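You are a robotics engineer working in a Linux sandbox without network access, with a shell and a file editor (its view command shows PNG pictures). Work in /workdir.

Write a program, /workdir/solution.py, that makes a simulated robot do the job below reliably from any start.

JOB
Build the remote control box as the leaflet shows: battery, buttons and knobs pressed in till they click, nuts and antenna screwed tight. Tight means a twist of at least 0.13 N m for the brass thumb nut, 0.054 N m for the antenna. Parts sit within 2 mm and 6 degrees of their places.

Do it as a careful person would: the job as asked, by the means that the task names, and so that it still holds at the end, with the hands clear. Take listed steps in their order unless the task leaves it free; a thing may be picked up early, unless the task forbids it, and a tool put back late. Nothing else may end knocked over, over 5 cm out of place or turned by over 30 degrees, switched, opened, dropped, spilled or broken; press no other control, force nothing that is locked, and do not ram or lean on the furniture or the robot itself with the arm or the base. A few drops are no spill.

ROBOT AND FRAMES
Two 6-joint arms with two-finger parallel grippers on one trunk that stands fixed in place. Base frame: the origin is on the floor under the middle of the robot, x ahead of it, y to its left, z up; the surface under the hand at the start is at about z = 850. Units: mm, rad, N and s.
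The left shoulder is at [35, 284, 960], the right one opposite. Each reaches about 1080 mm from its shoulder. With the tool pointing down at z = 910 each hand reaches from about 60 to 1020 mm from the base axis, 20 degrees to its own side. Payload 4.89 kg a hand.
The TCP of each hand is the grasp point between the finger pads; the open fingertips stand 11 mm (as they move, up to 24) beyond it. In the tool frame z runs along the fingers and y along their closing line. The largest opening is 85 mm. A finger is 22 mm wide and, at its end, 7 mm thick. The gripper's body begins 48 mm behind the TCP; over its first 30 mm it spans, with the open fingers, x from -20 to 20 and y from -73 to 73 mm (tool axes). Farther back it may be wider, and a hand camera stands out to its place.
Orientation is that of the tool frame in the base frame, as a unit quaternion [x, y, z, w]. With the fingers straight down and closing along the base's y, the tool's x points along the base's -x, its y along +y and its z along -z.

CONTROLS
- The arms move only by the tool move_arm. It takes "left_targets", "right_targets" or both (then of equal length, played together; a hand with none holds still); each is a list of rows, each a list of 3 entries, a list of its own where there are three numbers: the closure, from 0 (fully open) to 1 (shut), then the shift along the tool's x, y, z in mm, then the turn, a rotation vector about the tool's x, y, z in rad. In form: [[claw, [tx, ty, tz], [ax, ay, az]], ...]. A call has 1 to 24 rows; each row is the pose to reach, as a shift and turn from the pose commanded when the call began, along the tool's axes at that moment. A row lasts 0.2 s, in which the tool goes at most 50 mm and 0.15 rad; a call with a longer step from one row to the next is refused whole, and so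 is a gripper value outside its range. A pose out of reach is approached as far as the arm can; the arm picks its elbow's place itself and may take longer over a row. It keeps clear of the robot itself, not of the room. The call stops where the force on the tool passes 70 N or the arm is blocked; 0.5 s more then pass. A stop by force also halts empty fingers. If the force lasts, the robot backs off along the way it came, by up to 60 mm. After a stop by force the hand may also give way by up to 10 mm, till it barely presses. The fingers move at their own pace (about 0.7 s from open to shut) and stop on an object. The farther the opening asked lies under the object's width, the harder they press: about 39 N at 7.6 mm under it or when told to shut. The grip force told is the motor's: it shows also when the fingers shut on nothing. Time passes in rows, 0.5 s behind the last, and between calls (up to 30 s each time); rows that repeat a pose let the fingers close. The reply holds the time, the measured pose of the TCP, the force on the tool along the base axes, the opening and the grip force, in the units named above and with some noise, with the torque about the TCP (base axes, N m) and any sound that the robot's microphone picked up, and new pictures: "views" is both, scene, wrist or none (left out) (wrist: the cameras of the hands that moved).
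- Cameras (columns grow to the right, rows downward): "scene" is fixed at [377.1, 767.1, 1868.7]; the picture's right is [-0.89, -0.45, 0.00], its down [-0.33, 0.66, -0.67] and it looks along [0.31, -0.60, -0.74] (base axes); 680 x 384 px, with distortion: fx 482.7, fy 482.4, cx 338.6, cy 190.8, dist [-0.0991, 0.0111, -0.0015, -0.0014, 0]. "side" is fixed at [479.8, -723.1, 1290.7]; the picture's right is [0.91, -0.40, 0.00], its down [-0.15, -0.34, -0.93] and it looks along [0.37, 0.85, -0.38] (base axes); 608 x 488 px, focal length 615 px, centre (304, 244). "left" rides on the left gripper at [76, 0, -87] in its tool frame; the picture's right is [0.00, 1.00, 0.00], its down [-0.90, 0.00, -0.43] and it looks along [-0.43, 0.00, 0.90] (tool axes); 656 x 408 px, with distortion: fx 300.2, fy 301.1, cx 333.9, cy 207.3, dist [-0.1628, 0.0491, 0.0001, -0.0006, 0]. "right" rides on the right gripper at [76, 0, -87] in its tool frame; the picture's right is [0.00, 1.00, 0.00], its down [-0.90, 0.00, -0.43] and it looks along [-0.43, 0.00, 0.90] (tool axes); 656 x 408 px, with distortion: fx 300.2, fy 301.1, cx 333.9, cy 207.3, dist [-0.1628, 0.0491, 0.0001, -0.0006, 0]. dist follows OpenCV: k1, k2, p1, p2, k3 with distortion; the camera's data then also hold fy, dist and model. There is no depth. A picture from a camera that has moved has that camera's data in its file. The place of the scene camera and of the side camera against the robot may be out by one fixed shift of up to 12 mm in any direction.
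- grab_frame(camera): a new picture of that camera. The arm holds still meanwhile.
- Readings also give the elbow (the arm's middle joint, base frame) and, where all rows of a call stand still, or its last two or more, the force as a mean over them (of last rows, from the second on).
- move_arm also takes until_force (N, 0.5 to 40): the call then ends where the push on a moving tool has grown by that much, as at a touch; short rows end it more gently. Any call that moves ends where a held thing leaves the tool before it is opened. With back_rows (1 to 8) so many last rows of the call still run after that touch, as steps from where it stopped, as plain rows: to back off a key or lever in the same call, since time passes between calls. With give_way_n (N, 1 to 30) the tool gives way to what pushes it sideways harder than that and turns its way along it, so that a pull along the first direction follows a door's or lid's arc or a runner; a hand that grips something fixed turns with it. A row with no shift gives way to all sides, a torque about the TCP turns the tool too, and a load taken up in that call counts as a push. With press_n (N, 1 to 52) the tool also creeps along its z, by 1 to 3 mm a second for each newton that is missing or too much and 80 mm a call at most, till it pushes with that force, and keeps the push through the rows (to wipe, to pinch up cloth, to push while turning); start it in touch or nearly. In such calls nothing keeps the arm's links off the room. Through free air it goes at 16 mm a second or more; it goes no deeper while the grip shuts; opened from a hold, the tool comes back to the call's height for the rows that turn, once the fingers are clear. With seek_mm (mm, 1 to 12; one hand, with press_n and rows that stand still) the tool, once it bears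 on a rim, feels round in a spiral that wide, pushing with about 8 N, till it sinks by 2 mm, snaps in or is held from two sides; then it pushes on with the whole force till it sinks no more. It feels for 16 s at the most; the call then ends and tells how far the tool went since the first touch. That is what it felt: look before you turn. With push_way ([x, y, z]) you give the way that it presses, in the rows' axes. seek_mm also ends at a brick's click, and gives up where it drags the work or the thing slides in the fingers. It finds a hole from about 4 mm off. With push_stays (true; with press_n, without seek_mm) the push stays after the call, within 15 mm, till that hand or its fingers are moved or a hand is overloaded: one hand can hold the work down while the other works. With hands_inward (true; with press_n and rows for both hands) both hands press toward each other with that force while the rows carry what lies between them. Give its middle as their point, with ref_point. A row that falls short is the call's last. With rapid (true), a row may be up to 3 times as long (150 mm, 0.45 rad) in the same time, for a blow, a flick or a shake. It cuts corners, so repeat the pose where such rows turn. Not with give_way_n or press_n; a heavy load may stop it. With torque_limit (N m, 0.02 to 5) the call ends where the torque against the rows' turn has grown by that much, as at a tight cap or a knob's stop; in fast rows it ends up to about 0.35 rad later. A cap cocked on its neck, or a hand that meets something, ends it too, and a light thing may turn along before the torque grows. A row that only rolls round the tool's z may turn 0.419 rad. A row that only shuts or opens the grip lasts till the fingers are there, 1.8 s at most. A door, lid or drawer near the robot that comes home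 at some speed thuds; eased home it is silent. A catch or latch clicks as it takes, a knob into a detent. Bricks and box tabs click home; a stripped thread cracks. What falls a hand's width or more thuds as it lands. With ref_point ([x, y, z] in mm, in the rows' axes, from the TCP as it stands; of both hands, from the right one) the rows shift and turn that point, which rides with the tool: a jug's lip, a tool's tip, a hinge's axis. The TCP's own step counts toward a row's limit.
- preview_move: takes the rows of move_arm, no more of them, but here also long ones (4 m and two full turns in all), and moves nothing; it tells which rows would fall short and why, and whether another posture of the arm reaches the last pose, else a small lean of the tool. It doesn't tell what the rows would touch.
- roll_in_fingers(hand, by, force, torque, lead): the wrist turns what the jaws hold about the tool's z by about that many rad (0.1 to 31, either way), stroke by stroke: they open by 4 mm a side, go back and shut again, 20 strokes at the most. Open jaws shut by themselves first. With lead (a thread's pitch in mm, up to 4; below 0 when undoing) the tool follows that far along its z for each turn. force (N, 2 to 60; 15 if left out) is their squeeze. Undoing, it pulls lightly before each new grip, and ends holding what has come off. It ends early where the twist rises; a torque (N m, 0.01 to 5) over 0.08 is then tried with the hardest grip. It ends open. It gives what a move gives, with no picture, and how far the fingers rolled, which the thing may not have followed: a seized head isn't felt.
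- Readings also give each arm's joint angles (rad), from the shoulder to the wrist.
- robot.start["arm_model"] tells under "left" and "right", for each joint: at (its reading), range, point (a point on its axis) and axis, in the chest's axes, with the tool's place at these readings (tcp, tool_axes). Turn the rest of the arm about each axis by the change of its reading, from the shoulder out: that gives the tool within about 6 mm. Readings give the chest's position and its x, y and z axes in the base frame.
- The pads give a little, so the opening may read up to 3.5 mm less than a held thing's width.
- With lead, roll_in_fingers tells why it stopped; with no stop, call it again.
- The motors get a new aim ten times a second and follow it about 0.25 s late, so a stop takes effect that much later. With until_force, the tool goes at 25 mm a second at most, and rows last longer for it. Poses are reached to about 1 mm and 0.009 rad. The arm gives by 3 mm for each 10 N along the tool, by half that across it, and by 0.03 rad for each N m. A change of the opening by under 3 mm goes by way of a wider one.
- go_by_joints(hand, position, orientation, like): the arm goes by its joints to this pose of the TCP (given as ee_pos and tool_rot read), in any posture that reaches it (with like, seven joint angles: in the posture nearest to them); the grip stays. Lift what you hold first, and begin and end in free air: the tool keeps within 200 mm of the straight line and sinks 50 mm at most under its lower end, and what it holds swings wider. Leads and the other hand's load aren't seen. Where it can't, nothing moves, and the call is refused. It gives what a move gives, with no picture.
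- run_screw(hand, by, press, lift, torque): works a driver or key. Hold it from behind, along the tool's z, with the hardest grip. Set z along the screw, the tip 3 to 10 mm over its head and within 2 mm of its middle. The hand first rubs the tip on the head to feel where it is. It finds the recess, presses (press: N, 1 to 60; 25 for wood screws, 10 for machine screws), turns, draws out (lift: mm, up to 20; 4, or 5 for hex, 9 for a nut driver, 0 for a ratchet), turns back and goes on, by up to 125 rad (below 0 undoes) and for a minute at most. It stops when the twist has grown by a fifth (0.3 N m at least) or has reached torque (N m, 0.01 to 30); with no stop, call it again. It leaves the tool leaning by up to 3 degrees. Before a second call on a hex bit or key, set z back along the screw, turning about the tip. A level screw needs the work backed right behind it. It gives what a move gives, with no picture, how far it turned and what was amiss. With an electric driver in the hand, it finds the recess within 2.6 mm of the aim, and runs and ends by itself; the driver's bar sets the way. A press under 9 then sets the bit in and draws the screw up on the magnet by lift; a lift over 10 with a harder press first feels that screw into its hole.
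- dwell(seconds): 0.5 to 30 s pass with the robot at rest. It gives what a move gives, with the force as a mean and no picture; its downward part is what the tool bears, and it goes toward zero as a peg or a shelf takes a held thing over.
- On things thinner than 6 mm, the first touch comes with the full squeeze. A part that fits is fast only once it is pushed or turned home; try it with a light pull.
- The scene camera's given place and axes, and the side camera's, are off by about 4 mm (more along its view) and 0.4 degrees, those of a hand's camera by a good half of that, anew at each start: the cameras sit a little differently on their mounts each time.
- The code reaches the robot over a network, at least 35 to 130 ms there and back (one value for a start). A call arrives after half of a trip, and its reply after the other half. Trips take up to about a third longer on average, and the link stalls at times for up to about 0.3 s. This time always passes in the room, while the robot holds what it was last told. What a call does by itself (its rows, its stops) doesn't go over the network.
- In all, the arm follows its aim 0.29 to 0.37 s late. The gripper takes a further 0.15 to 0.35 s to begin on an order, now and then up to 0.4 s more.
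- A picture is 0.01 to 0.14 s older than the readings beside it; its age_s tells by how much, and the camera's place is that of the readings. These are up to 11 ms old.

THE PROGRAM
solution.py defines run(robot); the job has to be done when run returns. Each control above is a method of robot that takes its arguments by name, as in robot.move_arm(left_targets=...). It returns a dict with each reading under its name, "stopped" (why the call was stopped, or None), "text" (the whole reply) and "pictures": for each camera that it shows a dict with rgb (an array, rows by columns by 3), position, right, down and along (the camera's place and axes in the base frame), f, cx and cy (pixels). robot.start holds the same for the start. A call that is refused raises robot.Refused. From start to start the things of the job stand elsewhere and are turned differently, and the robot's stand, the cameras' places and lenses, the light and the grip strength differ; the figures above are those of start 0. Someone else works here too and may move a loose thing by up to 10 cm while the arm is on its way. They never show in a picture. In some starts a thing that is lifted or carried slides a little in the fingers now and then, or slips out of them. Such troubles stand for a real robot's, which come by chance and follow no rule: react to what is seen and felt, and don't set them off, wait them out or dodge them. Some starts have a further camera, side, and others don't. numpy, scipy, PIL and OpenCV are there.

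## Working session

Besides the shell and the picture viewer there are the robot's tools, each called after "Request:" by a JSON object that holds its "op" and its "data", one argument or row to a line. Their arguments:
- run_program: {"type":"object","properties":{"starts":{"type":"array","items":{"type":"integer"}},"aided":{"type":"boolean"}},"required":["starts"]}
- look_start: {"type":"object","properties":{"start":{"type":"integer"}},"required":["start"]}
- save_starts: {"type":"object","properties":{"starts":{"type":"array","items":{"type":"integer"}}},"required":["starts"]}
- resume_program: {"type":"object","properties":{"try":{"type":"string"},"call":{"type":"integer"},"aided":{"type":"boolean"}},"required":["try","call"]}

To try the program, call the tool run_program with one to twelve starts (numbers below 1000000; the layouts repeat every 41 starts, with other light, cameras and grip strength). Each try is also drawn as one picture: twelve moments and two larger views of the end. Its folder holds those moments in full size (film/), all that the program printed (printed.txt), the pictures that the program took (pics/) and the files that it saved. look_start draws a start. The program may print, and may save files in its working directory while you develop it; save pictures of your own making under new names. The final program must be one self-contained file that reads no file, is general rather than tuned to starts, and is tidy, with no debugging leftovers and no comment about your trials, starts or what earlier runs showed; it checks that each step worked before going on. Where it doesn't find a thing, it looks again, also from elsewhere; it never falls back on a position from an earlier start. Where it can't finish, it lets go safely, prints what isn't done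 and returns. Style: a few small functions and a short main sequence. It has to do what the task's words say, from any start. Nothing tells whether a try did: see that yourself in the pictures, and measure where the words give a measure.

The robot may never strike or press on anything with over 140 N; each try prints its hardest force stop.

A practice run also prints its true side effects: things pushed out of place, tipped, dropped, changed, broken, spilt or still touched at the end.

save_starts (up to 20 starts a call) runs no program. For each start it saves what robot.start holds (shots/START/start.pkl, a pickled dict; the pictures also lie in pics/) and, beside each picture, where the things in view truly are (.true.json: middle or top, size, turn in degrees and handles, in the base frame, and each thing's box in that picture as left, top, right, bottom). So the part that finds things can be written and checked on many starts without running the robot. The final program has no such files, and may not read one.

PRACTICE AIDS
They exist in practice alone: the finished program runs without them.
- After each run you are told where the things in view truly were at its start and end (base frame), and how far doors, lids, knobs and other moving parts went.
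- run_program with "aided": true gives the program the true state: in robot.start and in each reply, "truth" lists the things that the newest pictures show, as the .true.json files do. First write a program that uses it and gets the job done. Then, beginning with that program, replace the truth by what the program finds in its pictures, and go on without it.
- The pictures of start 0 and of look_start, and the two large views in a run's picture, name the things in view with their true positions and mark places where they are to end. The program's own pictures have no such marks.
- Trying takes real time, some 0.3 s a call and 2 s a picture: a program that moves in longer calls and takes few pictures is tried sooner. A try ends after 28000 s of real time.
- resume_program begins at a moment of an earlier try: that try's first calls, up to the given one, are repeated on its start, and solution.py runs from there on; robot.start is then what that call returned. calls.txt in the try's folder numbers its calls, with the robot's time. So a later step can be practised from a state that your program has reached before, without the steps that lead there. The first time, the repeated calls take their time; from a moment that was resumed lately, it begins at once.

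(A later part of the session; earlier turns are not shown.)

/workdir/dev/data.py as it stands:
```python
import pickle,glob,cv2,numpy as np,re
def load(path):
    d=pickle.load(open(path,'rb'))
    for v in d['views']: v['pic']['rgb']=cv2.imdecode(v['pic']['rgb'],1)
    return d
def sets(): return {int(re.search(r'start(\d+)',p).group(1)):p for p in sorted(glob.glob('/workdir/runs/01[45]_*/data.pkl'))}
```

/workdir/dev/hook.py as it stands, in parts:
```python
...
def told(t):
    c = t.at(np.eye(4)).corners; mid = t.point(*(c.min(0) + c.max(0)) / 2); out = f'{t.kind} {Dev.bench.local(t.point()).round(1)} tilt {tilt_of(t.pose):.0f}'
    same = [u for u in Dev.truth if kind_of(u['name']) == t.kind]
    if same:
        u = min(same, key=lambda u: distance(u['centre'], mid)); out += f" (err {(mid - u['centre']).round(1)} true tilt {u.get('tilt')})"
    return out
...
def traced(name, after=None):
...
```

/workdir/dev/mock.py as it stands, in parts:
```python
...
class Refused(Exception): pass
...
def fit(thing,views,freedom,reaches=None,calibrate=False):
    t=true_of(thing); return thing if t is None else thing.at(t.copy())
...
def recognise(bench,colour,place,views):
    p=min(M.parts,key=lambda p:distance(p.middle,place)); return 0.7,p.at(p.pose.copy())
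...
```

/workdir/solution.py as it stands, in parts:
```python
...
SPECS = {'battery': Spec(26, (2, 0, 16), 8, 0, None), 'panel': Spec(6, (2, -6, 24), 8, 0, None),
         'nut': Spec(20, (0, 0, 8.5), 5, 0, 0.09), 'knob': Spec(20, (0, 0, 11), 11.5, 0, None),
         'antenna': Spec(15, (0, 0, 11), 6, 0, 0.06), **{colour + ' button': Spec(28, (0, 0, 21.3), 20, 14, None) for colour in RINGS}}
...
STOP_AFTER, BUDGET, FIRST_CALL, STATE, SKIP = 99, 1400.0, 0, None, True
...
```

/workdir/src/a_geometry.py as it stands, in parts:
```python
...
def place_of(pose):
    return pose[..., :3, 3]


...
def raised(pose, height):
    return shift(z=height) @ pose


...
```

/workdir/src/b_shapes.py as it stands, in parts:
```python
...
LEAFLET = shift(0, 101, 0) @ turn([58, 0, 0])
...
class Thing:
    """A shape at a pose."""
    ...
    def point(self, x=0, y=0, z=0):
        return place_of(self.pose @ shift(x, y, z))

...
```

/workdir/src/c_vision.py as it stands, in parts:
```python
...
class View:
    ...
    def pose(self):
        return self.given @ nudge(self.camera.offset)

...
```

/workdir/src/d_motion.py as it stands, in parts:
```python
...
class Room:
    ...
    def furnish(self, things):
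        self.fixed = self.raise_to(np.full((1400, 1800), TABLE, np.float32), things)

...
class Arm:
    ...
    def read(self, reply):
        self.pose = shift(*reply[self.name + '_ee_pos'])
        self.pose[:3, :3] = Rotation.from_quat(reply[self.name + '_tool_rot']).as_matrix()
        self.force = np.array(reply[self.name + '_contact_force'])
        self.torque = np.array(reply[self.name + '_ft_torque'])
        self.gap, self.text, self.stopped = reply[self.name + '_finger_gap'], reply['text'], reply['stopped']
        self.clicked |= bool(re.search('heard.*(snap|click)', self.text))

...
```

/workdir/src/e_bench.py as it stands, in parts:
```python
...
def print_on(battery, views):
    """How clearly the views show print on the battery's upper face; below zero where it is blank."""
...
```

```bash
cd /workdir; cat src/g_*.py; cat dev/hook.py
```

```text
# ---------------------------------------------------------------- handling the parts

def pick(bench, plan, part, views):
    """Shut the fingers on the part, after a last look from right over it."""
    arm = bench.use(plan.arm)
    bench.refresh()
    arm.opening = plan.opening
    arm.travel(arm.backed(plan.pick, max(35, part.corners[:, 2].max() + 35 - plan.pick[2, 3])))
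    arm.grip(plan.opening)
    view = arm.look()
    seen = fit(part, [view] + [old for old in views if old.camera is view.camera], [2, 2, 2 * (not is_standing(part)), 0, 0, 0], (5, 3, 2))
    if support(seen, [view]) < 0.15 or distance(seen.point(), part.point()) > 4:
        raise Trouble(f'the {part.kind} is not where it was')
    grasp = shift(*seen.point() - part.point()) @ plan.pick
    if not (arm.feel(arm.backed(grasp, 8), 6, step=5) and arm.feel(grasp, 6, step=3)) and arm.pose[2, 3] - grasp[2, 3] > 2:
        raise Trouble(f'the fingers met something on the way to the {part.kind}')
    arm.grip(0)
    if not -4 < arm.gap - plan.width < 4.5:
        raise Trouble(f'the fingers did not get the {part.kind}')
    x, _, z = place_of(np.linalg.inv(arm.pose) @ grasp)
    arm.held, arm.width, arm.source, arm.clicked = part.at(shift(x, 0, z) @ np.linalg.inv(plan.hold)), plan.width, grasp, False
    bench.loose.remove(part)
    bench.refresh()


def is_fast(arm):
    """Whether the held part resists a light pull. The tool stays raised if it does not."""
    before = arm.aim
    arm.play([raised(before, 4)] * 7)
    fast = arm.force[2] < -1.5
    if fast:
        arm.play([raised(before, 1)])
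    return fast


def let_go(arm, room=6):
    """Open and draw back over the part. Returns the part where it was left."""
    part, arm.held = arm.held.at(arm.pose @ arm.held.pose), None
    arm.grip(arm.width + room)
    arm.move(arm.backed(arm.aim, max(15, part.corners[:, 2].max() + 36 - arm.aim[2, 3])))
    return part


def put_down(bench, arm, put):
    arm.travel(raised(put, 20))
    arm.feel(raised(put, 6), 4, step=5)
    arm.feel(raised(put, -4), 3)
    bench.loose.append(let_go(arm, room=8))
    bench.refresh()


def drag_out(bench, part):
    """With a fingertip on its top, draw a part that the fingers cannot get round toward more open ground."""
    ways, around = lathe((25, 0)), np.vstack([lathe((radius, 0)) for radius in (5, 15, 25, 35)])
    crowding = np.clip(-bench.room.above(part.middle + ways[:, None] + around, 1), 0, 40).mean(1)
    corners = part.corners
    top = np.append(corners[:, :2].mean(0), corners[:, 2].max())
    plan = cheapest(pressing_plan(arm, top) for arm in (bench.right, bench.left))
    if plan.cost == np.inf:
        raise Trouble(f'the {part.kind} cannot be reached where it lies')
    bench.refresh()
    arm = bench.use(plan.arm)
    arm.grip(0)
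    arm.travel(raised(plan.put, 18))
    arm.feel(raised(plan.put, -10), 3)
    arm.feel(shift(*ways[crowding.argmin()] - 1.5 * UP) @ arm.aim, 7, step=3)
    arm.move(raised(arm.aim, 25))


def fetch(bench, kind, seat):
    """Bring a part of this kind over its seat, by way of the table if need be.
    Returns the arm that holds it, and whether it turned out to be fast in its seat already."""
    for _ in range(8):
        part, views = locate(bench, kind)
        plan, direct = next_move(bench, part, seat)
        if plan is NO_PLAN:
            drag_out(bench, part)
            continue
        arm, at_box = plan.arm, bench.is_at_box(part.middle) and kind != 'panel'
        pick(bench, plan, part, views)
        if at_box and is_fast(arm):
            if distance(bench.local(part.point())[:2], seat[:2]) < 4:
                return arm, True
            let_go(arm)
            raise Trouble(f'what looked like a {kind} is fast on the box')
        arm.move(arm.lifted(arm.aim, arm.aim[2, 3] + 15))
        if direct:
            arm.travel(raised(plan.put, SPECS[kind].lands - SPECS[kind].freed + 8))
            return arm, False
        put_down(bench, arm, plan.put)
    raise Trouble(f'the {kind} does not come to stand')


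def line_up(bench, arm, seat):
    """Measure the held part and the box in one picture. Returns the tool pose that has the part in its seat."""
    view, held = arm.look(), arm.held.at(arm.pose @ arm.held.pose)
    part = fit(held, [view], [3, 1.5, 0, 0, 0, 0] if is_round(held.kind) else [3, 1.5, 1, 1, 8, 2], (12, 8, 5, 3, 2, 2))
    if support(part, [view]) < 0.2:
        part = held
    view.hide(part.corners, margin=7)
    box = fit(bench.box, [view], [2, 2, 0.7, 0, 0, 0.7])
    if held.kind == 'panel' or support(box, [view]) < 0.25:
        box = bench.box
    sight, deeper = part.middle - place_of(view.pose), box.point()[2] - TABLE
    bench.box = box.at(raised(box.pose, -deeper))
    seen, goal = shift(*sight * deeper / sight[2]) @ part.pose, box.pose @ shift(*seat)
    off_aim = shift(*place_of(np.linalg.inv(arm.aim) @ arm.pose))
    return (shift(*place_of(goal) - place_of(seen)) if is_round(held.kind) else goal @ np.linalg.inv(seen)) @ arm.aim @ off_aim


def note_slide(arm, higher):
    """The part touched with the tool this much higher than expected, so it sits that much lower in the fingers."""
    arm.held = arm.held.at(shift(*-higher * arm.pose[2, :3]) @ arm.held.pose)


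def insert(bench, arm, seat):
    """Lower the held part into its seat and let go of it."""
    spec = SPECS[arm.held.kind]
    for attempt in range(4):
        home = line_up(bench, arm, seat)
        arm.move(raised(home, spec.lands + 3))
        if arm.feel(raised(home, spec.lands - 5), 8) or arm.pose[2, 3] - home[2, 3] < spec.lands - 3:
            break
        higher = arm.pose[2, 3] - home[2, 3] - spec.lands
        if higher > 1.5:
            note_slide(arm, higher)
        else:
            arm.play([arm.aim] * 2, press_n=10, seek_mm=3 + attempt, push_way=(-arm.aim[2, :3]).tolist())
            if arm.pose[2, 3] - home[2, 3] < spec.lands - 3:
                break
        arm.move(raised(home, spec.lands + max(higher, 0) + 6))
    else:
        raise Trouble(f'the {arm.held.kind} does not go in')
    depth = spec.freed or -6
    arm.feel(raised(arm.aim, min(0, home[2, 3] + depth - arm.aim[2, 3])), 6 if arm.held.kind == 'panel' else 16)
    let_go(arm)


def press_home(bench, arm, kind, seat):
    """Press on the part with shut fingers until it clicks."""
    for force in (15, 25, 40):
        if arm.clicked:
            return
        if arm.opening:
            pose = pressing_plan(arm, bench.box.point(*seat) + UP * Thing(kind, np.eye(4)).corners[:, 2].max()).put
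            arm.grip(0)
            arm.travel(raised(pose, 18))
        arm.feel(raised(pose, -force / 2 - 3), force, step=2)
        arm.move(raised(pose, 18))
    if not arm.clicked:
        raise Trouble(f'the {kind} did not click home')


def check_panel(bench, arm, seat):
    views = arm.look_at(bench.box.point(*seat), 120, (-45, 45))
    panel = fit(Thing('panel', bench.box.pose @ shift(*seat)), views, [3, 3, 3, 2, 2, 2])
    if support(panel, views) < BELIEVABLE or distance(bench.local(panel.point()), seat) > 2.5 or tilt_of(panel.pose) > 1.2:
        bench.loose.append(panel)
        raise Trouble('the panel does not sit on the case')
    bench.box = Thing('closed case', bench.box.pose).joined('panel', seat)
    bench.box = fit(bench.box, views, [2, 2, 0, 0, 0, 1], calibrate=True)


# ---------------------------------------------------------------- screwing

def held_point(arm):
    return place_of(arm.aim @ arm.held.pose)


def stroke_range(bench, arm, seat):
    """How far the tool can turn clockwise and back about the held part's axis, all the way down to its seat."""
    spec, foot = SPECS[arm.held.kind], held_point(arm)
    poses = shift(*foot[:2], bench.box.point(*seat)[2]) @ SPINS @ shift(*-foot) @ arm.aim
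    costs = with_clearance(arm, poses, effort(arm, poses, spec.lands), arm.width + 6)
    for limit in (max(costs.min() + 8, min(costs[0], 1e3)), 1e3):
        ahead, behind = [runs[0] for runs in free_runs(costs <= limit)]
        if ahead + behind >= 120:
            break
    return ahead, behind


def stroke(arm, opening, angle, drift=0 * UP, **options):
    """Set the opening, then turn the tool clockwise about the held part's axis while it drifts along.
    Returns whether the twist ended the stroke."""
    foot, arm.opening = held_point(arm), opening
    shares = np.linspace(0, 1, 2 + int(abs(angle) / (20 if tilt_of(arm.aim) < 6 else 12)))
    poses = [shift(*foot + share * drift) @ spin(-share * angle) @ shift(*-foot) @ arm.aim for share in shares]
    if not arm.play(poses, rapid=True, **options) and 'torque' not in (arm.stopped or ''):
        raise Trouble(f'the {arm.name} arm was stopped: {arm.stopped or "out of reach"}')
    return bool(arm.stopped)


def start_thread(bench, arm, seat):
    """Set the held part on its thread and turn it until it holds against a light pull."""
    spec, (ahead, behind) = SPECS[arm.held.kind], stroke_range(bench, arm, seat)
    if ahead < 120:
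        stroke(arm, 0, -min(behind, 120 - ahead))
    misses = [0, 0, 1.2, -1.2, 2.4, -2.4]
    for _ in range(14):
        home = shift(*misses[0] * np.cross(arm.aim[:3, 1], UP)) @ line_up(bench, arm, seat)
        arm.move(raised(home, spec.lands + 2))
        arm.feel(raised(home, spec.lands - 5), 3, step=1)
        higher = arm.pose[2, 3] - home[2, 3] - spec.lands
        if abs(higher) > 1.3:
            note_slide(arm, higher)
        elif distance(arm.pose[:2, 3], home[:2, 3]) < 1.1:
            arm.held = arm.held.at(shift(*(bench.box.point(*seat) - place_of(home @ arm.held.pose)) * [1, 1, 0] @ home[:3, :3]) @ arm.held.pose)
            angle = min(150, stroke_range(bench, arm, seat)[0])
            arm.play([raised(home, spec.lands + higher - 1.5)])
            stroke(arm, 0, angle, -UP * angle / 360)
            if is_fast(arm):
                return
            stroke(arm, 0, -angle)
            misses.append(misses.pop(0))
        arm.move(raised(home, spec.lands + max(higher, 0) + 6))
    raise Trouble(f'the {arm.held.kind} does not take the thread')


def tighten(bench, arm, seat):
    """Screw the held part down, stroke by stroke, until its twist has ended two strokes running."""
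    spec, axis, lowest = SPECS[arm.held.kind], held_point(arm), bench.box.point(*seat)[2]
    stops = turned = 0
    while turned < 360 * (spec.lands + 4):
        ahead, behind = stroke_range(bench, arm, seat)
        behind = min(behind, 50) if stops else behind
        axis = axis + np.clip(arm.force / 10, -0.5, 0.5)
        stroke(arm, arm.width + 6, -behind, (axis - held_point(arm)) * [1, 1, 0])
        sink = min((ahead + behind) / 360, held_point(arm)[2] - lowest)
        stops = stops + 1 if stroke(arm, spec.squeeze, ahead + behind, -sink * UP, torque_limit=spec.twist) else 0
        turned += max(ahead + behind, 30)
        if arm.gap < arm.width - 4:
            break
        if stops >= 2 and held_point(arm)[2] < lowest + 2:
            return
    raise Trouble(f'the {arm.held.kind} did not screw down')


# ---------------------------------------------------------------- the job

STEPS = [('battery', (40, -7.8, CASE_FLOOR)), ('panel', (0, 0, PANEL_FACE)), *[('nut', (*at, PANEL_FACE)) for at in STUDS[::-1]],
         *[(colour + ' button', (*at, PANEL_FACE - 20)) for colour, at in RINGS.items()],
         *[('knob', (*at, PANEL_FACE + 3)) for at in SHAFTS], ('antenna', (*POST, PANEL_FACE + 2))]


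def install(bench, kind, seat):
    """Take a part of this kind to its seat and make it fast there."""
    if kind == 'panel' or bench.disturbed:
        measure_box(bench, bench.left if kind == 'panel' else bench.right, (-45, 45))
    arm, fast = fetch(bench, kind, seat)
    if SPECS[kind].twist:
        if not fast:
            start_thread(bench, arm, seat)
        try:
            tighten(bench, arm, seat)
        finally:
            if arm.held:
                let_go(arm)
    elif fast:
        let_go(arm)
    else:
        insert(bench, arm, seat)
        if kind != 'panel':
            press_home(bench, arm, kind, seat)
    if kind == 'panel':
        check_panel(bench, arm, seat)
    else:
        bench.box = bench.box.joined(kind, seat)
    bench.seats.append(seat)
    bench.disturbed = False
    bench.refresh()


def recover(bench):
    """Put back what a hand still holds, and get both hands up and empty."""
    bench.disturbed = True
    for arm in (bench.left, bench.right):
        if arm.held and arm.gap > arm.width - 4:
            arm.move(arm.lifted(arm.aim, arm.aim[2, 3] + 15))
            put_down(bench, arm, arm.source)
        arm.held = None
        if arm.aim[2, 3] < TABLE + 130:
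            arm.grip(max(arm.opening, arm.gap + 6))
            arm.move(arm.backed(arm.aim, 50))


def withdraw(bench):
    for arm in (bench.left, bench.right):
        arm.park()


def persist(bench, action, *arguments):
    """Try an action a few times. Returns whether it worked."""
    for _ in range(7):
        try:
            action(bench, *arguments)
            return True
        except (Trouble, bench.robot.Refused) as trouble:
            print('trouble:', trouble)
            try:
                recover(bench)
            except (Trouble, bench.robot.Refused) as trouble:
                print('trouble in getting clear:', trouble)
    return False


def run(robot):
    bench, steps = Bench(robot), list(STEPS)
    if persist(bench, find_things):
        while steps and persist(bench, install, *steps[0]):
            steps.pop(0)
    persist(bench, withdraw)
    print('not done: ' + ', '.join(kind for kind, _ in steps) if steps else 'the box is built')


# ================================================================ development hook
import pickle, time, traceback, base64, zlib
np.set_printoptions(precision=2, suppress=True, linewidth=220)
LOG = open('log.txt', 'w')
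class Dev: calls = FIRST_CALL; clock = 0.0; depth = 0; truth = {}; bench = None; views = []; states = {}
class Budget(BaseException): pass
def log(*a): print(*a, file=LOG, flush=True)
_print = print
def print(*a, **k):
    _print(*a, **k)
    if 'file' not in k: log('!!', *a)
def extra(r):
    t = ' | '.join(l for l in r['text'].split('\n') if l and not l.startswith(('left_', 'right_', 'chest', 'clock', 'left joints', 'right joints', 'truth')))
    return re.sub("the force on the tool changed by as much as was asked.*?got", 'TOUCH', t).replace('; the commanded pose is now the measured one', '')[:260]
class Spy:
    def __init__(s, robot): s.r = robot; s.start = robot.start; s.Refused = robot.Refused
    def move_arm(s, **k):
        if Dev.clock > BUDGET: raise Budget
        Dev.calls += 1; r = s.r.move_arm(**k); Dev.clock = r['clock']
        n = 'left' if 'left_targets' in k else 'right'; rows = k[n + '_targets']; p = np.array(r[n + '_ee_pos']); b = Dev.bench
        R = Rotation.from_quat(r[n + '_tool_rot']).as_matrix()
        log(f"   #{Dev.calls} t{r['clock']:.0f} {n[0]} {len(rows)}r c{rows[-1][0]:.2f}", {a: v for a, v in k.items() if 'targets' not in a and a != 'push_way'} or '',
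            'p', (b.local(p) + [0, 0, 850] if b and b.box else p).round(1), f'tilt {np.degrees(np.arccos(min(1, -R[2, 2]))):.1f} yaw {np.degrees(np.arctan2(R[1, 1], R[0, 1])):.0f}',
            'f', np.array(r[n + '_contact_force']), 'tz', r[n + '_ft_torque'][2], 'gap', r[n + '_finger_gap'], r[n + '_finger_force'], extra(r))
        return r
    def grab_frame(s, **k):
        Dev.calls += 1; r = s.r.grab_frame(**k); Dev.truth = [t for t in r.get('truth') or [] if 'centre' in t]
        return r
def kind_of(name):
    return {'brass thumb nut': 'nut', 'encoder knob': 'knob', 'nine-volt battery': 'battery', 'front panel': 'panel', 'antenna': 'antenna', 'control case': 'case'}.get(name, name.replace(' push', '') if 'push button' in name else None)
def told(t):
    c = t.at(np.eye(4)).corners; mid = t.point(*(c.min(0) + c.max(0)) / 2); out = f'{t.kind} {Dev.bench.local(t.point()).round(1)} tilt {tilt_of(t.pose):.0f}'
    same = [u for u in Dev.truth if kind_of(u['name']) == t.kind]
    if same:
        u = min(same, key=lambda u: distance(u['centre'], mid)); out += f" (err {(mid - u['centre']).round(1)} true tilt {u.get('tilt')})"
    return out
_look = Arm.look
def look(arm):
    v = _look(arm); b = Dev.bench
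    Dev.views.append(dict(call=Dev.calls, arm=arm.name, tool=arm.pose.copy(), gap=arm.gap, offset=arm.camera.offset.copy(), truth=Dev.truth, box=b.box.pose.copy(), seats=len(b.seats),
                          held=arm.held and (arm.held.kind, arm.held.pose.copy()), loose=[(t.kind, t.pose.copy()) for t in b.loose]))
    log(f'   #{Dev.calls} look {arm.name}'); return v
Arm.look = look
def snapshot(b):
    return dict(box=b.box.pose, seats=list(b.seats), fixtures=[(t.kind, t.pose) for t in b.fixtures], loose=[(t.kind, t.pose) for t in b.loose],
                arms={a.name: dict(offset=a.camera.offset, information=a.camera.information, aim=a.aim, opening=a.opening) for a in (b.left, b.right)})
def restore(b, st):
    b.furnish(st['box'], ()); b.fixtures = [Thing(*t) for t in st['fixtures']]; b.room.furnish([Thing('board', b.box.pose), *b.fixtures]); b.loose = [Thing(*t) for t in st['loose']]
    for (kind, seat), _ in zip(STEPS, st['seats']):
        b.box = (Thing('closed case', b.box.pose) if kind == 'panel' else b.box).joined(kind, seat); b.seats.append(seat)
    for a in (b.left, b.right):
        d = st['arms'][a.name]; a.camera.offset, a.camera.information, a.aim, a.opening = d['offset'], d['information'], d['aim'], d['opening']
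    b.refresh(); del STEPS[:len(b.seats)]
def dump(): pickle.dump(dict(views=Dev.views, states=Dev.states), open('dev.pkl', 'wb'))
def traced(name, after=None):
    f = globals()[name]
    def g(*a, **k):
        t, c = time.process_time(), Dev.clock
        if name == 'install':
            Dev.states[Dev.calls] = snapshot(a[0]); dump()
            if len(a[0].seats) >= STOP_AFTER: raise Budget
        log(f'> {name} #{Dev.calls} t{c:.0f}', *[x for x in a if isinstance(x, (str, tuple)) and not isinstance(x, Plan)])
        r = f(*a, **k)
        log(f'< {name} +{Dev.clock - c:.0f}s cpu {time.process_time() - t:.1f}', after(r, *a) if after else '')
        return r
    globals()[name] = g
_support = support
def support(thing, views):
    r = _support(thing, views)
    if sys._getframe(1).f_code.co_name in ('line_up', 'pick', 'check_panel', 'measure_box', 'look_closely', 'find_leaflet', 'is_seated', 'sight'):
        log('     support', sys._getframe(1).f_code.co_name, told(thing), round(r, 2))
    return r
import sys
for n in ('find_case', 'measure_box', 'install', 'pick', 'insert', 'press_home', 'start_thread', 'screw_on', 'put_down', 'check_panel', 'recover'):
    if n in globals(): traced(n)
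for n in ('survey', 'find_panel'): traced(n, lambda r, b, *a: '; '.join(told(t) for t in b.loose))
traced('look_closely', lambda r, b, g: r[0] and told(r[0]))
traced('next_move', lambda r, *a: r[0].arm and f'{r[0].arm.name} cost {r[0].cost:.0f} direct {r[1]} tilt {tilt_of(r[0].pick):.0f}/{tilt_of(r[0].put):.0f} opening {r[0].opening}')
traced('line_up', lambda r, b, arm, seat: f'move {(place_of(r) - place_of(arm.aim)).round(2)} box {b.box.point().round(2)} held at {place_of(arm.held.pose).round(1)}')
_init = Bench.__init__
def init(b, robot):
    _init(b, robot); Dev.bench = b
    if STATE: restore(b, pickle.loads(zlib.decompress(base64.b64decode(STATE))))
Bench.__init__ = init
if STATE: find_case = lambda bench: None
_persist = persist
def persist(bench, action, *a):
    n = [0]
    def limited(bench, *a):
        n[0] += 1
        if n[0] > 3 and action is install:
            log('!! GIVING UP', a); bench.seats.append(a[1]); return
        action(bench, *a)
    return _persist(bench, limited if SKIP else action, *a)
_run = run
def run(robot):
    try: _run(Spy(robot))
    except Budget: log('budget reached')
    except Exception: log(traceback.format_exc()); _print(traceback.format_exc()[-600:])
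    finally: dump(); _print('clock', Dev.clock, 'cpu', round(time.process_time()))
```

```bash
cd /workdir; cat dev/lib.py dev/mock.py dev/lg.py dev/show.py dev/held.py dev/t_ant.py dev/t_up.py dev/t_stand.py
```

```text
import sys,glob,types,time; sys.path[:0]=['/workdir/dev','/workdir']
from data import *; from vw import sheet
for f in sorted(glob.glob('/workdir/src/*.py')): exec(compile(open(f).read(),f,'exec'))
np.set_printoptions(precision=2,suppress=True,linewidth=200)
def mkviews(d,cams=None):
    cams=cams or {'left':Camera(),'right':Camera()}; out=[]
    for v in d['views']:
        w=View(v['pic'],types.SimpleNamespace(camera=cams[v['arm']],pose=v['tool'],gap=v['opening'],held=v.get('held'))); w.tag=v['tag']; w.raw=v['pic']['rgb']; w.truth=v.get('truth') or []; w.arm=v['arm']; w.tool=v['tool']; out.append(w)
    return out,cams
def dataset(s):
    d=load(sets()[s]); V,c=mkviews(d); PP=pickle.load(open('/workdir/dev/poses.pkl','rb'))[s]
    for n in c: c[n].offset,c[n].information=PP['cams'][n]
    return V,PP['C'],PP['P']
def draw(view,things,k=2,box=None,g=0.7,found=False):
    im=(255*(view.raw/255.)**g).astype(np.uint8); im=cv2.resize(im,None,fx=k,fy=k,interpolation=cv2.INTER_CUBIC)
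    e=cv2.Canny(cv2.resize(view.free*255,None,fx=k,fy=k),50,100)>0; im[e]=(0,255,255)
    for t in things:
        P,N,X,W,M=find_edges(t,view,3)
        U=view.project(apply(t.pose,P))
        for u,x,w,m in zip(U,X,W,M):
            q=w*np.exp(-(m/1.3)**2)
            cv2.circle(im,tuple((((x if found else u)+.5)*k*16-8).astype(int)),14,(255,int(255*q),0) if q<0.6 else (0,255,0),-1,cv2.LINE_AA,4)
    if box:
        c=view.project(things[0].middle[None])[0]
        im=cv2.getRectSubPix(im,(int(box[0]*k),int(box[1]*k)),tuple(map(float,c*k)))
    return im
def kind_of(name):
    return {'brass thumb nut':'nut','encoder knob':'knob','nine-volt battery':'battery','front panel':'panel','antenna':'antenna','control case':'case'}.get(name, name.replace(' push','') if 'push button' in name else None)
def shape_fit(obs,prior=0.3,round_=False,fix=()):
    """obs: list of (thing, view): bounding-box corrections per piece"""
    pcs=obs[0][0].pieces; col=[i for i,p in enumerate(pcs) if p.colour]; A={i:[] for i in col}
    for t,view in obs:
        P,N,X,W,M=find_edges(t,view,2.5); pose=t.pose
        eye=place_of(np.linalg.inv(pose)@view.pose)
        idx=[i for i in col if pcs[i].solid or unit(eye-pcs[i].corners[0])[2]>0.2]
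        ids=np.concatenate([np.full(len(p),i)[view.sees(view.project(apply(pose,p)))] for i,(c,p,o) in zip(idx,outline(t,view))])
        U=view.project(apply(pose,P)); J=np.stack([((view.project(apply(pose,P+0.01*e))-U)*N).sum(1)/0.01 for e in np.eye(3)],1)
        for i in col:
            k=ids==i; c=pcs[i].corners; lo,hi=c.min(0),c.max(0); u=np.where(hi>lo,(P[k]-lo)/np.maximum(hi-lo,1e-9),0.5)
            if round_:
                jr=(J[k][:,:2]*unit(P[k][:,:2])).sum(1); A[i].append(np.c_[jr*(1-u[:,2]),jr*u[:,2],J[k][:,2]*(1-u[:,2]),J[k][:,2]*u[:,2],M[k],W[k]**2/(1+M[k]**2)])
            else: A[i].append(np.c_[J[k]*(1-u),J[k]*u,M[k],W[k]**2/(1+M[k]**2)])
    for i in col:
        a=np.vstack(A[i]); J,m,w=a[:,:-2],a[:,-2],a[:,-1]
        x=np.linalg.solve(J.T*w@J+prior*np.eye(J.shape[1]),J.T*w@m); c=pcs[i].corners
        print('  ',i,pcs[i].colour,len(a),('dr_lo dr_hi dz_lo dz_hi',x) if round_ else ('lo',c.min(0)+x[:3],'hi',c.max(0)+x[3:]))
import json,os
def runviews(run):
    d=pickle.load(open(f'/workdir/runs/{run}/dev.pkl','rb')); out={}; cams={'left':Camera(),'right':Camera()}
    fs=sorted([f[:-4] for f in glob.glob(f'/workdir/runs/{run}/pics/*.png') if not os.path.basename(f).startswith('000') and ('left' in f or 'right' in f)],key=lambda f:int(os.path.basename(f).split('_')[0]))
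    for f,v in zip(fs[len(fs)-len(d['views']):],d['views']): out[v['call']]=(f,v)
    def get(call):
        f,v=out[call]; pic=json.load(open(f+'.json')); pic['rgb']=cv2.imread(f+'.png')[:,:,::-1].copy(); c=cams[v['arm']]; c.offset=v['offset'].copy()
        w=View(pic,types.SimpleNamespace(camera=c,pose=v['tool'],gap=v['gap'])); w.raw=pic['rgb']; w.meta=v; w.tool=v['tool']; return w
    return get,d
def bench_of(run,call=None):
    d=pickle.load(open(f'/workdir/runs/{run}/dev.pkl','rb')); s=int(run.split('start')[1])%41
    b=Bench(types.SimpleNamespace(start=pickle.load(open(f'/workdir/shots/{s%40}/start.pkl','rb'))))
    st=d['states'][max(k for k in d['states'] if call is None or k<=call)]
    v=[v for v in d['views'] if call is None or v['call']<=call][-1]
    b.furnish(v['box'], ()); b.fixtures = [Thing(*t) for t in st['fixtures']]; b.room.furnish([Thing('board', b.box.pose), *b.fixtures]); b.loose = [Thing(*t) for t in v['loose']]
    for (kind, seat), _ in zip(STEPS, st['seats']):
        b.box = (Thing('closed case', b.box.pose) if kind == 'panel' else b.box).joined(kind, seat); b.seats.append(seat)
    b.refresh(); return b
"""Rough stand-in for the robot and for vision, to catch exceptions in the steps and to time them."""
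import sys,os; os.environ['OMP_NUM_THREADS']='1'; sys.path[:0]=['/workdir/dev','/workdir']; os.chdir('/workdir')
import pickle,glob,time,traceback,tab
for f in sorted(glob.glob('/workdir/src/*.py')): exec(compile(open(f).read(),f,'exec'))
np.set_printoptions(precision=1,suppress=True,linewidth=200)
class Refused(Exception): pass
def kind_of(name):
    return {'brass thumb nut':'nut','encoder knob':'knob','nine-volt battery':'battery','front panel':'panel','antenna':'antenna','control case':'case'}.get(name, name.replace(' push','') if 'push button' in name else None)
def world(s):
    T=list(tab.truth(s).values()); rng=np.random.default_rng(s)
    a=[t for t in T if t['name']=='antenna'][0]
    C=shift(*a['centre'][:2],850)@spin(a['yaw'])@shift(-285,-2); parts=[]
    for t in T:
        k=kind_of(t['name'])
        if k in (None,'case'): continue
        tilt=t.get('tilt',0); R=spin(t['yaw'])
        if tilt>2: R=R@(turn([tilt,0,0]) if k=='battery' else pitch(tilt)) if k!='panel' else R@pitch(-tilt*0.7)
        c=Thing(k,np.eye(4)).corners; mid=(c.min(0)+c.max(0))/2
        p=Thing(k,shift(*t['centre'])@R@shift(*-mid))
        if k!='panel':
            x,y,_=place_of(np.linalg.inv(C)@p.pose); fl=859 if abs(x)<312 and abs(y)<92 else 850
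            if tilt<=2 or tilt>60: p=p.at(raised(p.pose,fl-p.corners[:,2].min()))
        parts.append(p)
    for k,n in [('battery',1),('panel',1),('nut',2),('knob',3),*[(c+' button',1) for c in RINGS]]:
        for _ in range(n-sum(p.kind==k for p in parts)):
            while True:
                q=C@shift(rng.uniform(130,450),rng.uniform(-100,80),0) if k!='panel' else C@shift(-215,-20,22)
                if k=='panel' or all(distance(place_of(q)[:2],p.point()[:2])>55 for p in parts): break
            x=place_of(np.linalg.inv(C)@q)[0]
            parts.append(Thing(k,raised(q,9*(x<312)) if k!='panel' else q))
    return C,parts
class Mock:
    Refused=Refused
    def __init__(s,start):
        s.start=pickle.load(open(f'/workdir/shots/{start}/start.pkl','rb')); s.clock=0; s.T={}; s.gap={}; s.calls=0; s.pics=0; s.held={}; s.tq=0; s.F=0
        s.C,s.parts=world(start)
        for p in s.parts: p.turned=0; p.home=False
        for n in ('left','right'):
            T=np.eye(4); T[:3,3]=s.start[n+'_ee_pos']; T[:3,:3]=Rotation.from_quat(s.start[n+'_tool_rot']).as_matrix(); s.T[n]=T; s.gap[n]=85; s.held[n]=None
    def reply(s,stopped=None,text=''):
        r=dict(clock=round(s.clock,1),stopped=stopped,text=text)
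        for n,T in s.T.items():
            r.update({n+'_ee_pos':T[:3,3].tolist(),n+'_tool_rot':Rotation.from_matrix(T[:3,:3]).as_quat().tolist(),n+'_contact_force':[0,0,s.F],n+'_ft_torque':[0,0,s.tq],n+'_finger_gap':s.gap[n],n+'_finger_force':0})
        return r
    def seat(s,p):
        for k,seat in STEPS:
            q=place_of(s.C@shift(*seat))
            if k==p.kind and distance(q[:2],p.point()[:2])<2: return q
    def rest(s,p):
        q=s.seat(p)
        if q is None:
            x,y,_=place_of(np.linalg.inv(s.C)@p.pose); return p.point()[2]-p.corners[:,2].min()+(859 if abs(x)<312 and abs(y)<92 else 850)
        return q[2]+(max(0,SPECS[p.kind].lands-p.turned/360) if SPECS[p.kind].twist else 0)
    def move_arm(s,left_targets=None,right_targets=None,**k):
        s.calls+=1; stopped=None; text=''; s.F=0
        for n,rows in (('left',left_targets),('right',right_targets)):
            if rows is None: continue
            assert 1<=len(rows)<=24
            T0=s.T[n]; last=np.eye(4); m=3 if k.get('rapid') else 1; Ds=[]
            for c,t,w in rows:
                assert 0<=c<=1
                D=np.eye(4); D[:3,3]=t; D[:3,:3]=Rotation.from_rotvec(w).as_matrix()
                E=np.linalg.inv(last)@D; a=Rotation.from_matrix(E[:3,:3]).as_rotvec()
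                assert np.linalg.norm(E[:3,3])<=50*m,('step',E[:3,3])
                assert np.linalg.norm(a)<=0.15*m or (np.linalg.norm(a[:2])<1e-3 and abs(a[2])<0.419),('turn',a)
                last=D; Ds.append((c,D,np.linalg.norm(E[:3,3])))
            for c,D,d in Ds:
                s.clock+=max(0.2,d/25 if 'until_force' in k else 0); T=T0@D; op=85*(1-c); h=s.held[n]
                if abs(op-s.gap[n])>3 and len(rows)==1: s.clock+=0.6
                if h and op>SPECS[h[0].kind].width:
                    p=h[0]; s.held[n]=h=None; s.tq=0
                    if tilt_of(p.pose)<5 and p.kind!='panel' or s.seat(p) is not None: p.pose=shift(*p.point())@spin(np.degrees(np.arctan2(p.pose[1,0],p.pose[0,0])))
                    p.pose=raised(p.pose,s.rest(p)-p.point()[2])
                if not h and op<5 and s.gap[n]>10:
                    for p in s.parts:
                        if distance(p.point(*SPECS[p.kind].grip),place_of(T@shift(z=tip_length(SPECS[p.kind].width)-6)))<9 and s.gap[n]>SPECS[p.kind].width: s.held[n]=h=(p,np.linalg.inv(T)@p.pose)
                s.gap[n]=SPECS[h[0].kind].width-1 if h else op
                if h:
                    p=h[0]; new=T@h[1]; q=s.seat(p)
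                    if SPECS[p.kind].twist and q is not None and p.point()[2]<q[2]+SPECS[p.kind].lands+0.3:
                        p.turned=max(0,p.turned-rotation_of(new@np.linalg.inv(p.pose))[2]); s.tq=0.15*(p.turned>360*SPECS[p.kind].lands-150); p.home=s.tq>0
                    p.pose=new; low=s.rest(p)-p.point()[2]
                    s.F=2*low if low>0 or p.turned>20 else 0
                    if 'until_force' in k and low>0 and T[2,3]<s.T[n][2,3]:
                        T=raised(T,low); p.pose=raised(p.pose,low); stopped='touch'; s.F=3*np.sign(low); p.home|=p.kind=='panel' and q is not None
                elif op<1 and 'until_force' in k:
                    tip=place_of(T@shift(z=tip_length(0)))
                    for p in s.parts:
                        if p.kind!='panel' and s.seat(p) is not None and distance(tip[:2],p.point()[:2])<12 and tip[2]<p.corners[:,2].max():
                            stopped='touch'; text='' if p.home else 'heard: snap'; p.home=True
                s.T[n]=T
                if stopped: break
            s.clock+=0.7
        return s.reply(stopped,text)
    def grab_frame(s,camera):
        s.pics+=1; s.clock+=0.2; p=dict(s.start['pictures'][camera])
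        if camera in s.T:
            T=s.T[camera]; p.update(position=apply(T,[[76,0,-87]])[0],right=T[:3,1],down=T[:3,:3]@[-.9,0,-.43],along=T[:3,:3]@[-.43,0,.9])
        return dict(pictures={camera:p},text='')
def true_of(thing):
    if 'case' in thing.kind: return M.C
    if thing.kind=='leaflet': return M.C@shift(10)@LEAFLET
    c=[p for p in M.parts if p.kind==thing.kind]; p=min(c,key=lambda p:distance(p.point(),thing.point()))
    return p.pose if distance(p.point(),thing.point())<25 else None
def fit(thing,views,freedom,reaches=None,calibrate=False):
    t=true_of(thing); return thing if t is None else thing.at(t.copy())
def support(thing,views): return 0.1 if true_of(thing) is None else 0.7
def search(self,kind,colour,yaws=(0,),rim=6,least=0.15):
    if kind=='board': return [raised(M.C,9)@shift(40)]
    if kind=='case': return [raised(M.C,14)]
    if kind=='leaflet': return [M.C@LEAFLET]
    out=[]
    for p in M.parts:
        if p.kind==kind or (p.kind,kind) in (('battery','red button'),('antenna','nut')):
            x,y,_=place_of(np.linalg.inv(self.centre)@shift(*p.middle))
            if abs(x)<self.x.max() and abs(y)<self.y.max() and not p.home: out.append(p.pose if kind=='panel' else shift(*p.middle))
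    return out
Mosaic.search=search
def recognise(bench,colour,place,views):
    p=min(M.parts,key=lambda p:distance(p.middle,place)); return 0.7,p.at(p.pose.copy())
def traced(name):
    f=globals()[name]
    def g(*a,**k):
        t=time.process_time(); c=M.clock
        try: r=f(*a,**k); return r
        finally:
            if VERB: print(f'   {name:10s} {c:6.0f} +{M.clock-c:5.1f}s cpu {time.process_time()-t:5.1f}',*[x for x in a if isinstance(x,str)], *( [f'{r[0].arm and r[0].arm.name} cost {r[0].cost:.0f} direct {r[1]} tilt {r[0].arm and tilt_of(r[0].pick):.0f}/{r[0].arm and tilt_of(r[0].put):.0f}'] if name=='next_move' and r[0].arm else []))
    globals()[name]=g
if __name__=='__main__':
    VERB='-v' in sys.argv
    for n in ('find_case','survey','look_closely','next_move','pick','insert','press_home','screw_on','put_down','install'): traced(n)
    for s in [int(a) for a in sys.argv[1:] if a!='-v']:
        M=Mock(s); t=time.process_time()
        try: run(M)
        except Exception: traceback.print_exc()
        print('== start',s,'clock',round(M.clock),'calls',M.calls,'pics',M.pics,'cpu',round(time.process_time()-t),'not home',[p.kind for p in M.parts if not p.home],flush=True)
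"""lg.py run from_call to_call [width]: compact log"""
import sys,re
run=sys.argv[1]; a,b=int(sys.argv[2]),int(sys.argv[3]); w=int(sys.argv[4]) if len(sys.argv)>4 else 170; c=0
for l in open(f'/workdir/runs/{run}/log.txt'):
    m=re.search(r'#(\d+)',l)
    if m: c=int(m.group(1))
    if a<=c<=b and ' look ' not in l:
        l=re.sub(r'\s+',' ',l.strip()).replace('[ ','[').replace("{'until_force': ",'uf').replace('}','').replace('stopped in row ','row').replace(' (left hand)','').replace(' (right hand)','').replace('support ','~').replace(' true tilt ',' tt').replace('tilt ','T').replace('yaw ','Y').replace('gap ','g')
        print(l[:w])
"""show.py out run:call[:x,y,z] ...  crops of views"""
from lib import *
import sys
ims=[]
for a in sys.argv[2:]:
    p=a.split(':'); get,d=runviews(p[0]); calls=[v['call'] for v in d['views']]; c=min(calls,key=lambda k:abs(k-int(p[1]))); v=get(c)
    im=(255*(v.raw/255.)**0.7).astype(np.uint8)
    if len(p)>2:
        if ',' in p[2]: pt=np.array(eval(p[2]),float)
        else: pt=np.array([t for t in v.meta['truth'] if p[2] in t['name']][int(p[3]) if len(p)>3 else 0]['centre'])
        u=v.project(pt[None])[0]; k=3; im=cv2.getRectSubPix(cv2.resize(im,None,fx=k,fy=k,interpolation=cv2.INTER_CUBIC),(500,400),tuple(map(float,u*k)))
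    else: im=cv2.resize(im,(643,400))
    cv2.putText(im,f'{p[0][4:]} {c}',(5,15),0,0.5,(255,255,0),1); ims.append(im)
w=max(i.shape[1] for i in ims); ims=[np.pad(i,((0,0),(0,w-i.shape[1]),(0,0))) for i in ims]; n=3 if len(ims)>4 else 2
while len(ims)%n: ims.append(0*ims[0])
cv2.imwrite(f'/workdir/v/{sys.argv[1]}.png',np.vstack([np.hstack(ims[i:i+n]) for i in range(0,len(ims),n)])[:,:,::-1])
from lib import *
import sys
for run in sys.argv[1:]:
    d=pickle.load(open(f'/workdir/runs/{run}/dev.pkl','rb')); last=None
    for v in d['views']:
        if not v['held']: last=None; continue
        kind,hp=v['held']; t=Thing(kind,v['tool']@hp); c=t.at(np.eye(4)).corners; mid=t.point(*(c.min(0)+c.max(0))/2)
        same=[u for u in v['truth'] if kind_of(u['name'])==kind]
        if not same or last==kind: continue
        last=kind
        u=min(same,key=lambda u:distance(u['centre'],mid))
        e=(np.array(u['centre'])-mid)@v['tool'][:3,:3]
        print(run[9:],v['call'],kind[:6],e.round(1),'tilt',u.get('tilt'),'pred',round(float(tilt_of(t.pose))),'hand',round(float(tilt_of(v['tool']))),end=' | ')
    print()
from lib import *
ims=[]
for run,calls in (('018_start0',(509,530,541)),('018_start27',(554,587,644))):
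    get,d=runviews(run)
    for c in calls:
        v=get(c); t=Thing('antenna',v.tool@v.meta['held'][1])
        k=9; im=(255*(v.raw/255.)**0.45).astype(np.uint8); im=cv2.resize(im,None,fx=k,fy=k,interpolation=cv2.INTER_CUBIC)
        P,N,X,W,M=find_edges(t,v,4); U=v.project(apply(t.pose,P))
        for u,x,w in zip(U,X,W):
            cv2.circle(im,tuple(((u+.5)*k).astype(int)),2,(0,255,255),-1); cv2.circle(im,tuple(((x+.5)*k).astype(int)),2,(255,int(255*w),0),-1)
        c=v.project(t.point(0,0,9)[None])[0]; ims.append(cv2.getRectSubPix(im,(500,480),tuple(map(float,c*k))))
cv2.imwrite('/workdir/v/a.png',np.vstack([np.hstack(ims[:3]),np.hstack(ims[3:])])[:,:,::-1])
from lib import *
ims=[]
for run,calls,name in (('018_start33',(386,388,391,402,404,407),'blue push'),('018_start27',(408,410,414),'yellow push'),('018_start33',(437,439,442),'red push')):
    get,d=runviews(run)
    for c in calls:
        v=get(c); t=[t for t in v.meta['truth'] if name in t['name']]
        if not t: continue
        k=5; im=(255*(v.raw/255.)**0.6).astype(np.uint8); im=cv2.resize(im,None,fx=k,fy=k,interpolation=cv2.INTER_CUBIC)
        u=v.project(np.array([t[0]['centre']]))[0]; ims.append(cv2.getRectSubPix(im,(380,340),tuple(map(float,u*k))))
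while len(ims)<12: ims.append(ims[0]*0)
cv2.imwrite('/workdir/v/a.png',np.vstack([np.hstack(ims[i:i+4]) for i in (0,4,8)])[:,:,::-1])
from lib import *
ims=[]
for run,calls in (('018_start0',(67,69)),('018_start27',(68,70)),('018_start21',(157,159)),('018_start3',(148,150))):
    get,d=runviews(run); cs=[v['call'] for v in d['views']]
    V=[get(min(cs,key=lambda k:abs(k-c))) for c in calls]
    for v in V:
        m=Mosaic([v],v.meta['box']@shift(-190,0,20),(150,100),0.6); rgb,seen=m.layers[0]
        ims.append((255*np.clip(rgb/255,0,1)**0.6*seen[...,None]).astype(np.uint8)[::-1])
cv2.imwrite('/workdir/v/a.png',np.vstack([np.hstack(ims[i:i+3]) for i in (0,3)])[:,:,::-1])
```

```bash
cd /workdir; python3 - <<'E'
import re
p='dev/hook.py'; s=open(p).read()
s=s.replace("b.furnish(st['box'], ()); b.fixtures = [Thing(*t) for t in st['fixtures']]; b.room.furnish([Thing('board', b.box.pose), *b.fixtures]); b.loose","b.furnish(st['box'], ()); b.fixtures = [Thing(*t) for t in st['fixtures']]; b.room.furnish(b.fixtures); b.loose")
s=s.replace("for n in ('find_case', 'measure_box', 'install', 'pick', 'insert', 'press_home', 'start_thread', 'screw_on', 'put_down', 'check_panel', 'recover'):","for n in ('find_things', 'measure_box', 'install', 'pick', 'insert', 'press_home', 'start_thread', 'tighten', 'drag_out', 'put_down', 'check_panel', 'recover'):")
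s=s.replace("traced('look_closely', lambda r, b, g: r[0] and told(r[0]))","traced('look_closely', lambda r, b, g: r and told(r[0]) + f' up {r[0].pose[2, 2]:.2f}' + (f' print {print_on(r[0], r[1]):.2f}' if r[0].kind == 'battery' else ''))")
s=s.replace("if STATE: find_case = lambda bench: None","if STATE: find_things = lambda bench: None")
s=s.replace("'is_seated', 'sight')","'is_seated', 'sight', 'find_things')")
open(p,'w').write(s)
p='dev/lib.py'; s=open(p).read()
s=s.replace("b.room.furnish([Thing('board', b.box.pose), *b.fixtures]); b.loose","b.fixtures += [Thing('board', b.box.pose)] * all(t.kind != 'board' for t in b.fixtures); b.room.furnish(b.fixtures); b.loose")
open(p,'w').write(s)
p='dev/mock.py'; s=open(p).read()
s=s.replace("SPECS[h[0].kind].width","W(h[0])").replace("SPECS[p.kind].width","W(p)").replace("p.point(*SPECS[p.kind].grip)","place_of(p.pose@SPECS[p.kind].grips[0].frame)")
s=s.replace("class Refused(Exception): pass","class Refused(Exception): pass\ndef W(p): return SPECS[p.kind].grips[0].width")
s=s.replace("<9 and s.gap[n]>W(p)","<18 and s.gap[n]>W(p)").replace("if not h and op<5 and s.gap[n]>10","if not h and op<12 and s.gap[n]>10 and op<s.gap[n]-3")
s=s.replace("p.home=s.tq>0","p.home=s.tq>0\n                        if p.home and 'torque_limit' in k: stopped=text='the torque grew by the amount asked; the commanded pose is now the measured one'")
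s=s.replace("def fit(thing,views,freedom,reaches=None,calibrate=False):","def fit(thing,views,freedom,reaches=None,calibrate=False,frame=None):")
s=s.replace("def recognise(bench,colour,place,views):","def recognise(bench,colour,place,views,enough):")
s=s.replace("    if kind=='leaflet': return [M.C@LEAFLET]","    if kind=='leaflet': return [M.C@LEAFLET]\n    if kind=='panel' and self.cell==2: return [raised(M.C,58)]")
s=s.replace("('find_case','survey','look_closely','next_move','pick','insert','press_home','screw_on','put_down','install')","('find_things','survey','look_closely','next_move','pick','insert','press_home','start_thread','tighten','put_down','install')")
open(p,'w').write(s)
E
timeout 550 python3 dev/mock.py 0 -v 2>&1 | tail -120
```

```text
   survey         35 +  7.1s cpu   1.7
   find_things      0 + 42.6s cpu   3.8
   look_closely     43 +  7.2s cpu   0.6
   next_move      50 +  0.0s cpu   0.5 right cost 16 direct True tilt 10/10
   pick           50 +  7.1s cpu   0.7
   insert         62 +  7.3s cpu   0.1
   press_home     70 +  6.4s cpu   0.2 battery
   install        43 + 33.4s cpu   2.4 battery
   look_closely     89 +  5.4s cpu   0.2
   next_move      95 +  0.0s cpu   0.3 left cost 6 direct True tilt 8/0
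   pick           95 + 10.3s cpu   0.7
   insert        110 +  7.3s cpu   0.0
   install        76 + 46.1s cpu   2.4 panel
   look_closely    122 + 13.5s cpu   0.8
   next_move     136 +  0.0s cpu  12.6 left cost 86 direct True tilt 15/15
   pick          136 + 16.0s cpu   0.8
   start_thread    156 + 12.7s cpu   0.1
   tighten       169 + 69.8s cpu   0.4
   install       122 +118.8s cpu  15.2 nut
   look_closely    241 + 14.3s cpu   0.6
   next_move     255 +  0.0s cpu   1.5 right cost 23 direct False tilt 30/30
   pick          255 +  7.9s cpu   0.6
   put_down      265 + 12.2s cpu   1.0
   look_closely    277 +  6.6s cpu   0.5
   next_move     283 +  0.0s cpu   3.3 left cost 37 direct True tilt 0/0
   pick          283 + 14.8s cpu   0.6
   start_thread    304 + 10.4s cpu   0.1
   tighten       314 + 41.8s cpu   0.3
   install       241 +117.7s cpu   8.9 nut
   look_closely    359 + 16.4s cpu   0.8
   next_move     375 +  0.0s cpu   1.1 left cost 24 direct True tilt 15/15
   pick          375 + 16.2s cpu   0.8
   insert        396 +  7.5s cpu   0.0
   press_home    403 +  6.4s cpu   0.2 yellow button
   install       359 + 50.9s cpu   3.4 yellow button
   look_closely    409 + 13.3s cpu   0.7
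   next_move     423 +  0.0s cpu   0.5 right cost 22 direct True tilt 20/20
   pick          423 +  8.9s cpu   0.6
   insert        440 +  7.5s cpu   0.0
   press_home    448 +  6.6s cpu   0.1 blue button
   install       409 + 44.8s cpu   2.7 blue button
   look_closely    454 +  6.0s cpu   0.6
   next_move     460 +  0.0s cpu   0.5 left cost 8 direct True tilt 0/0
   pick          460 + 15.6s cpu   0.7
   insert        481 +  7.5s cpu   0.0
   press_home    488 +  6.2s cpu   0.2 green button
   install       454 + 40.3s cpu   2.4 green button
   look_closely    495 + 13.1s cpu   0.6
   next_move     508 +  0.0s cpu   1.0 right cost 21 direct True tilt 20/20
   pick          508 +  8.5s cpu   0.6
   insert        522 +  7.5s cpu   0.0
   press_home    530 +  6.6s cpu   0.1 red button
   install       495 + 41.9s cpu   3.1 red button
   look_closely    536 +  6.8s cpu   0.6
   next_move     543 +  0.0s cpu   3.6 right cost 14 direct True tilt 10/10
   pick          543 +  8.1s cpu   0.6
   insert        557 +  7.7s cpu   0.0
   press_home    565 +  6.4s cpu   0.1 knob
   install       536 + 34.6s cpu   5.2 knob
   look_closely    571 +  6.8s cpu   0.6
   next_move     578 +  0.0s cpu   0.9 right cost 12 direct True tilt 5/5
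   pick          578 + 12.8s cpu   0.9
   insert        597 +  7.7s cpu   0.0
   press_home    605 + 14.7s cpu   0.6 knob
   install       571 + 48.4s cpu   3.4 knob
   look_closely    620 +  9.0s cpu   0.6
   next_move     629 +  0.0s cpu   1.2 right cost 2 direct True tilt 0/0
   pick          629 +  9.1s cpu   0.6
   insert        646 +  7.7s cpu   0.1
   press_home    654 +  6.2s cpu   0.2 knob
   install       620 + 40.5s cpu   3.1 knob
   look_closely    660 +  7.2s cpu   0.7
   next_move     667 +  0.0s cpu   8.6 left cost 95 direct True tilt 20/20
   pick          667 + 18.1s cpu   0.6
   start_thread    691 + 12.5s cpu   0.1
   tighten       703 + 88.0s cpu   0.5
   install       660 +133.6s cpu  10.8 antenna
the box is built
== start 0 clock 799 calls 319 pics 66 cpu 67 not home []
```

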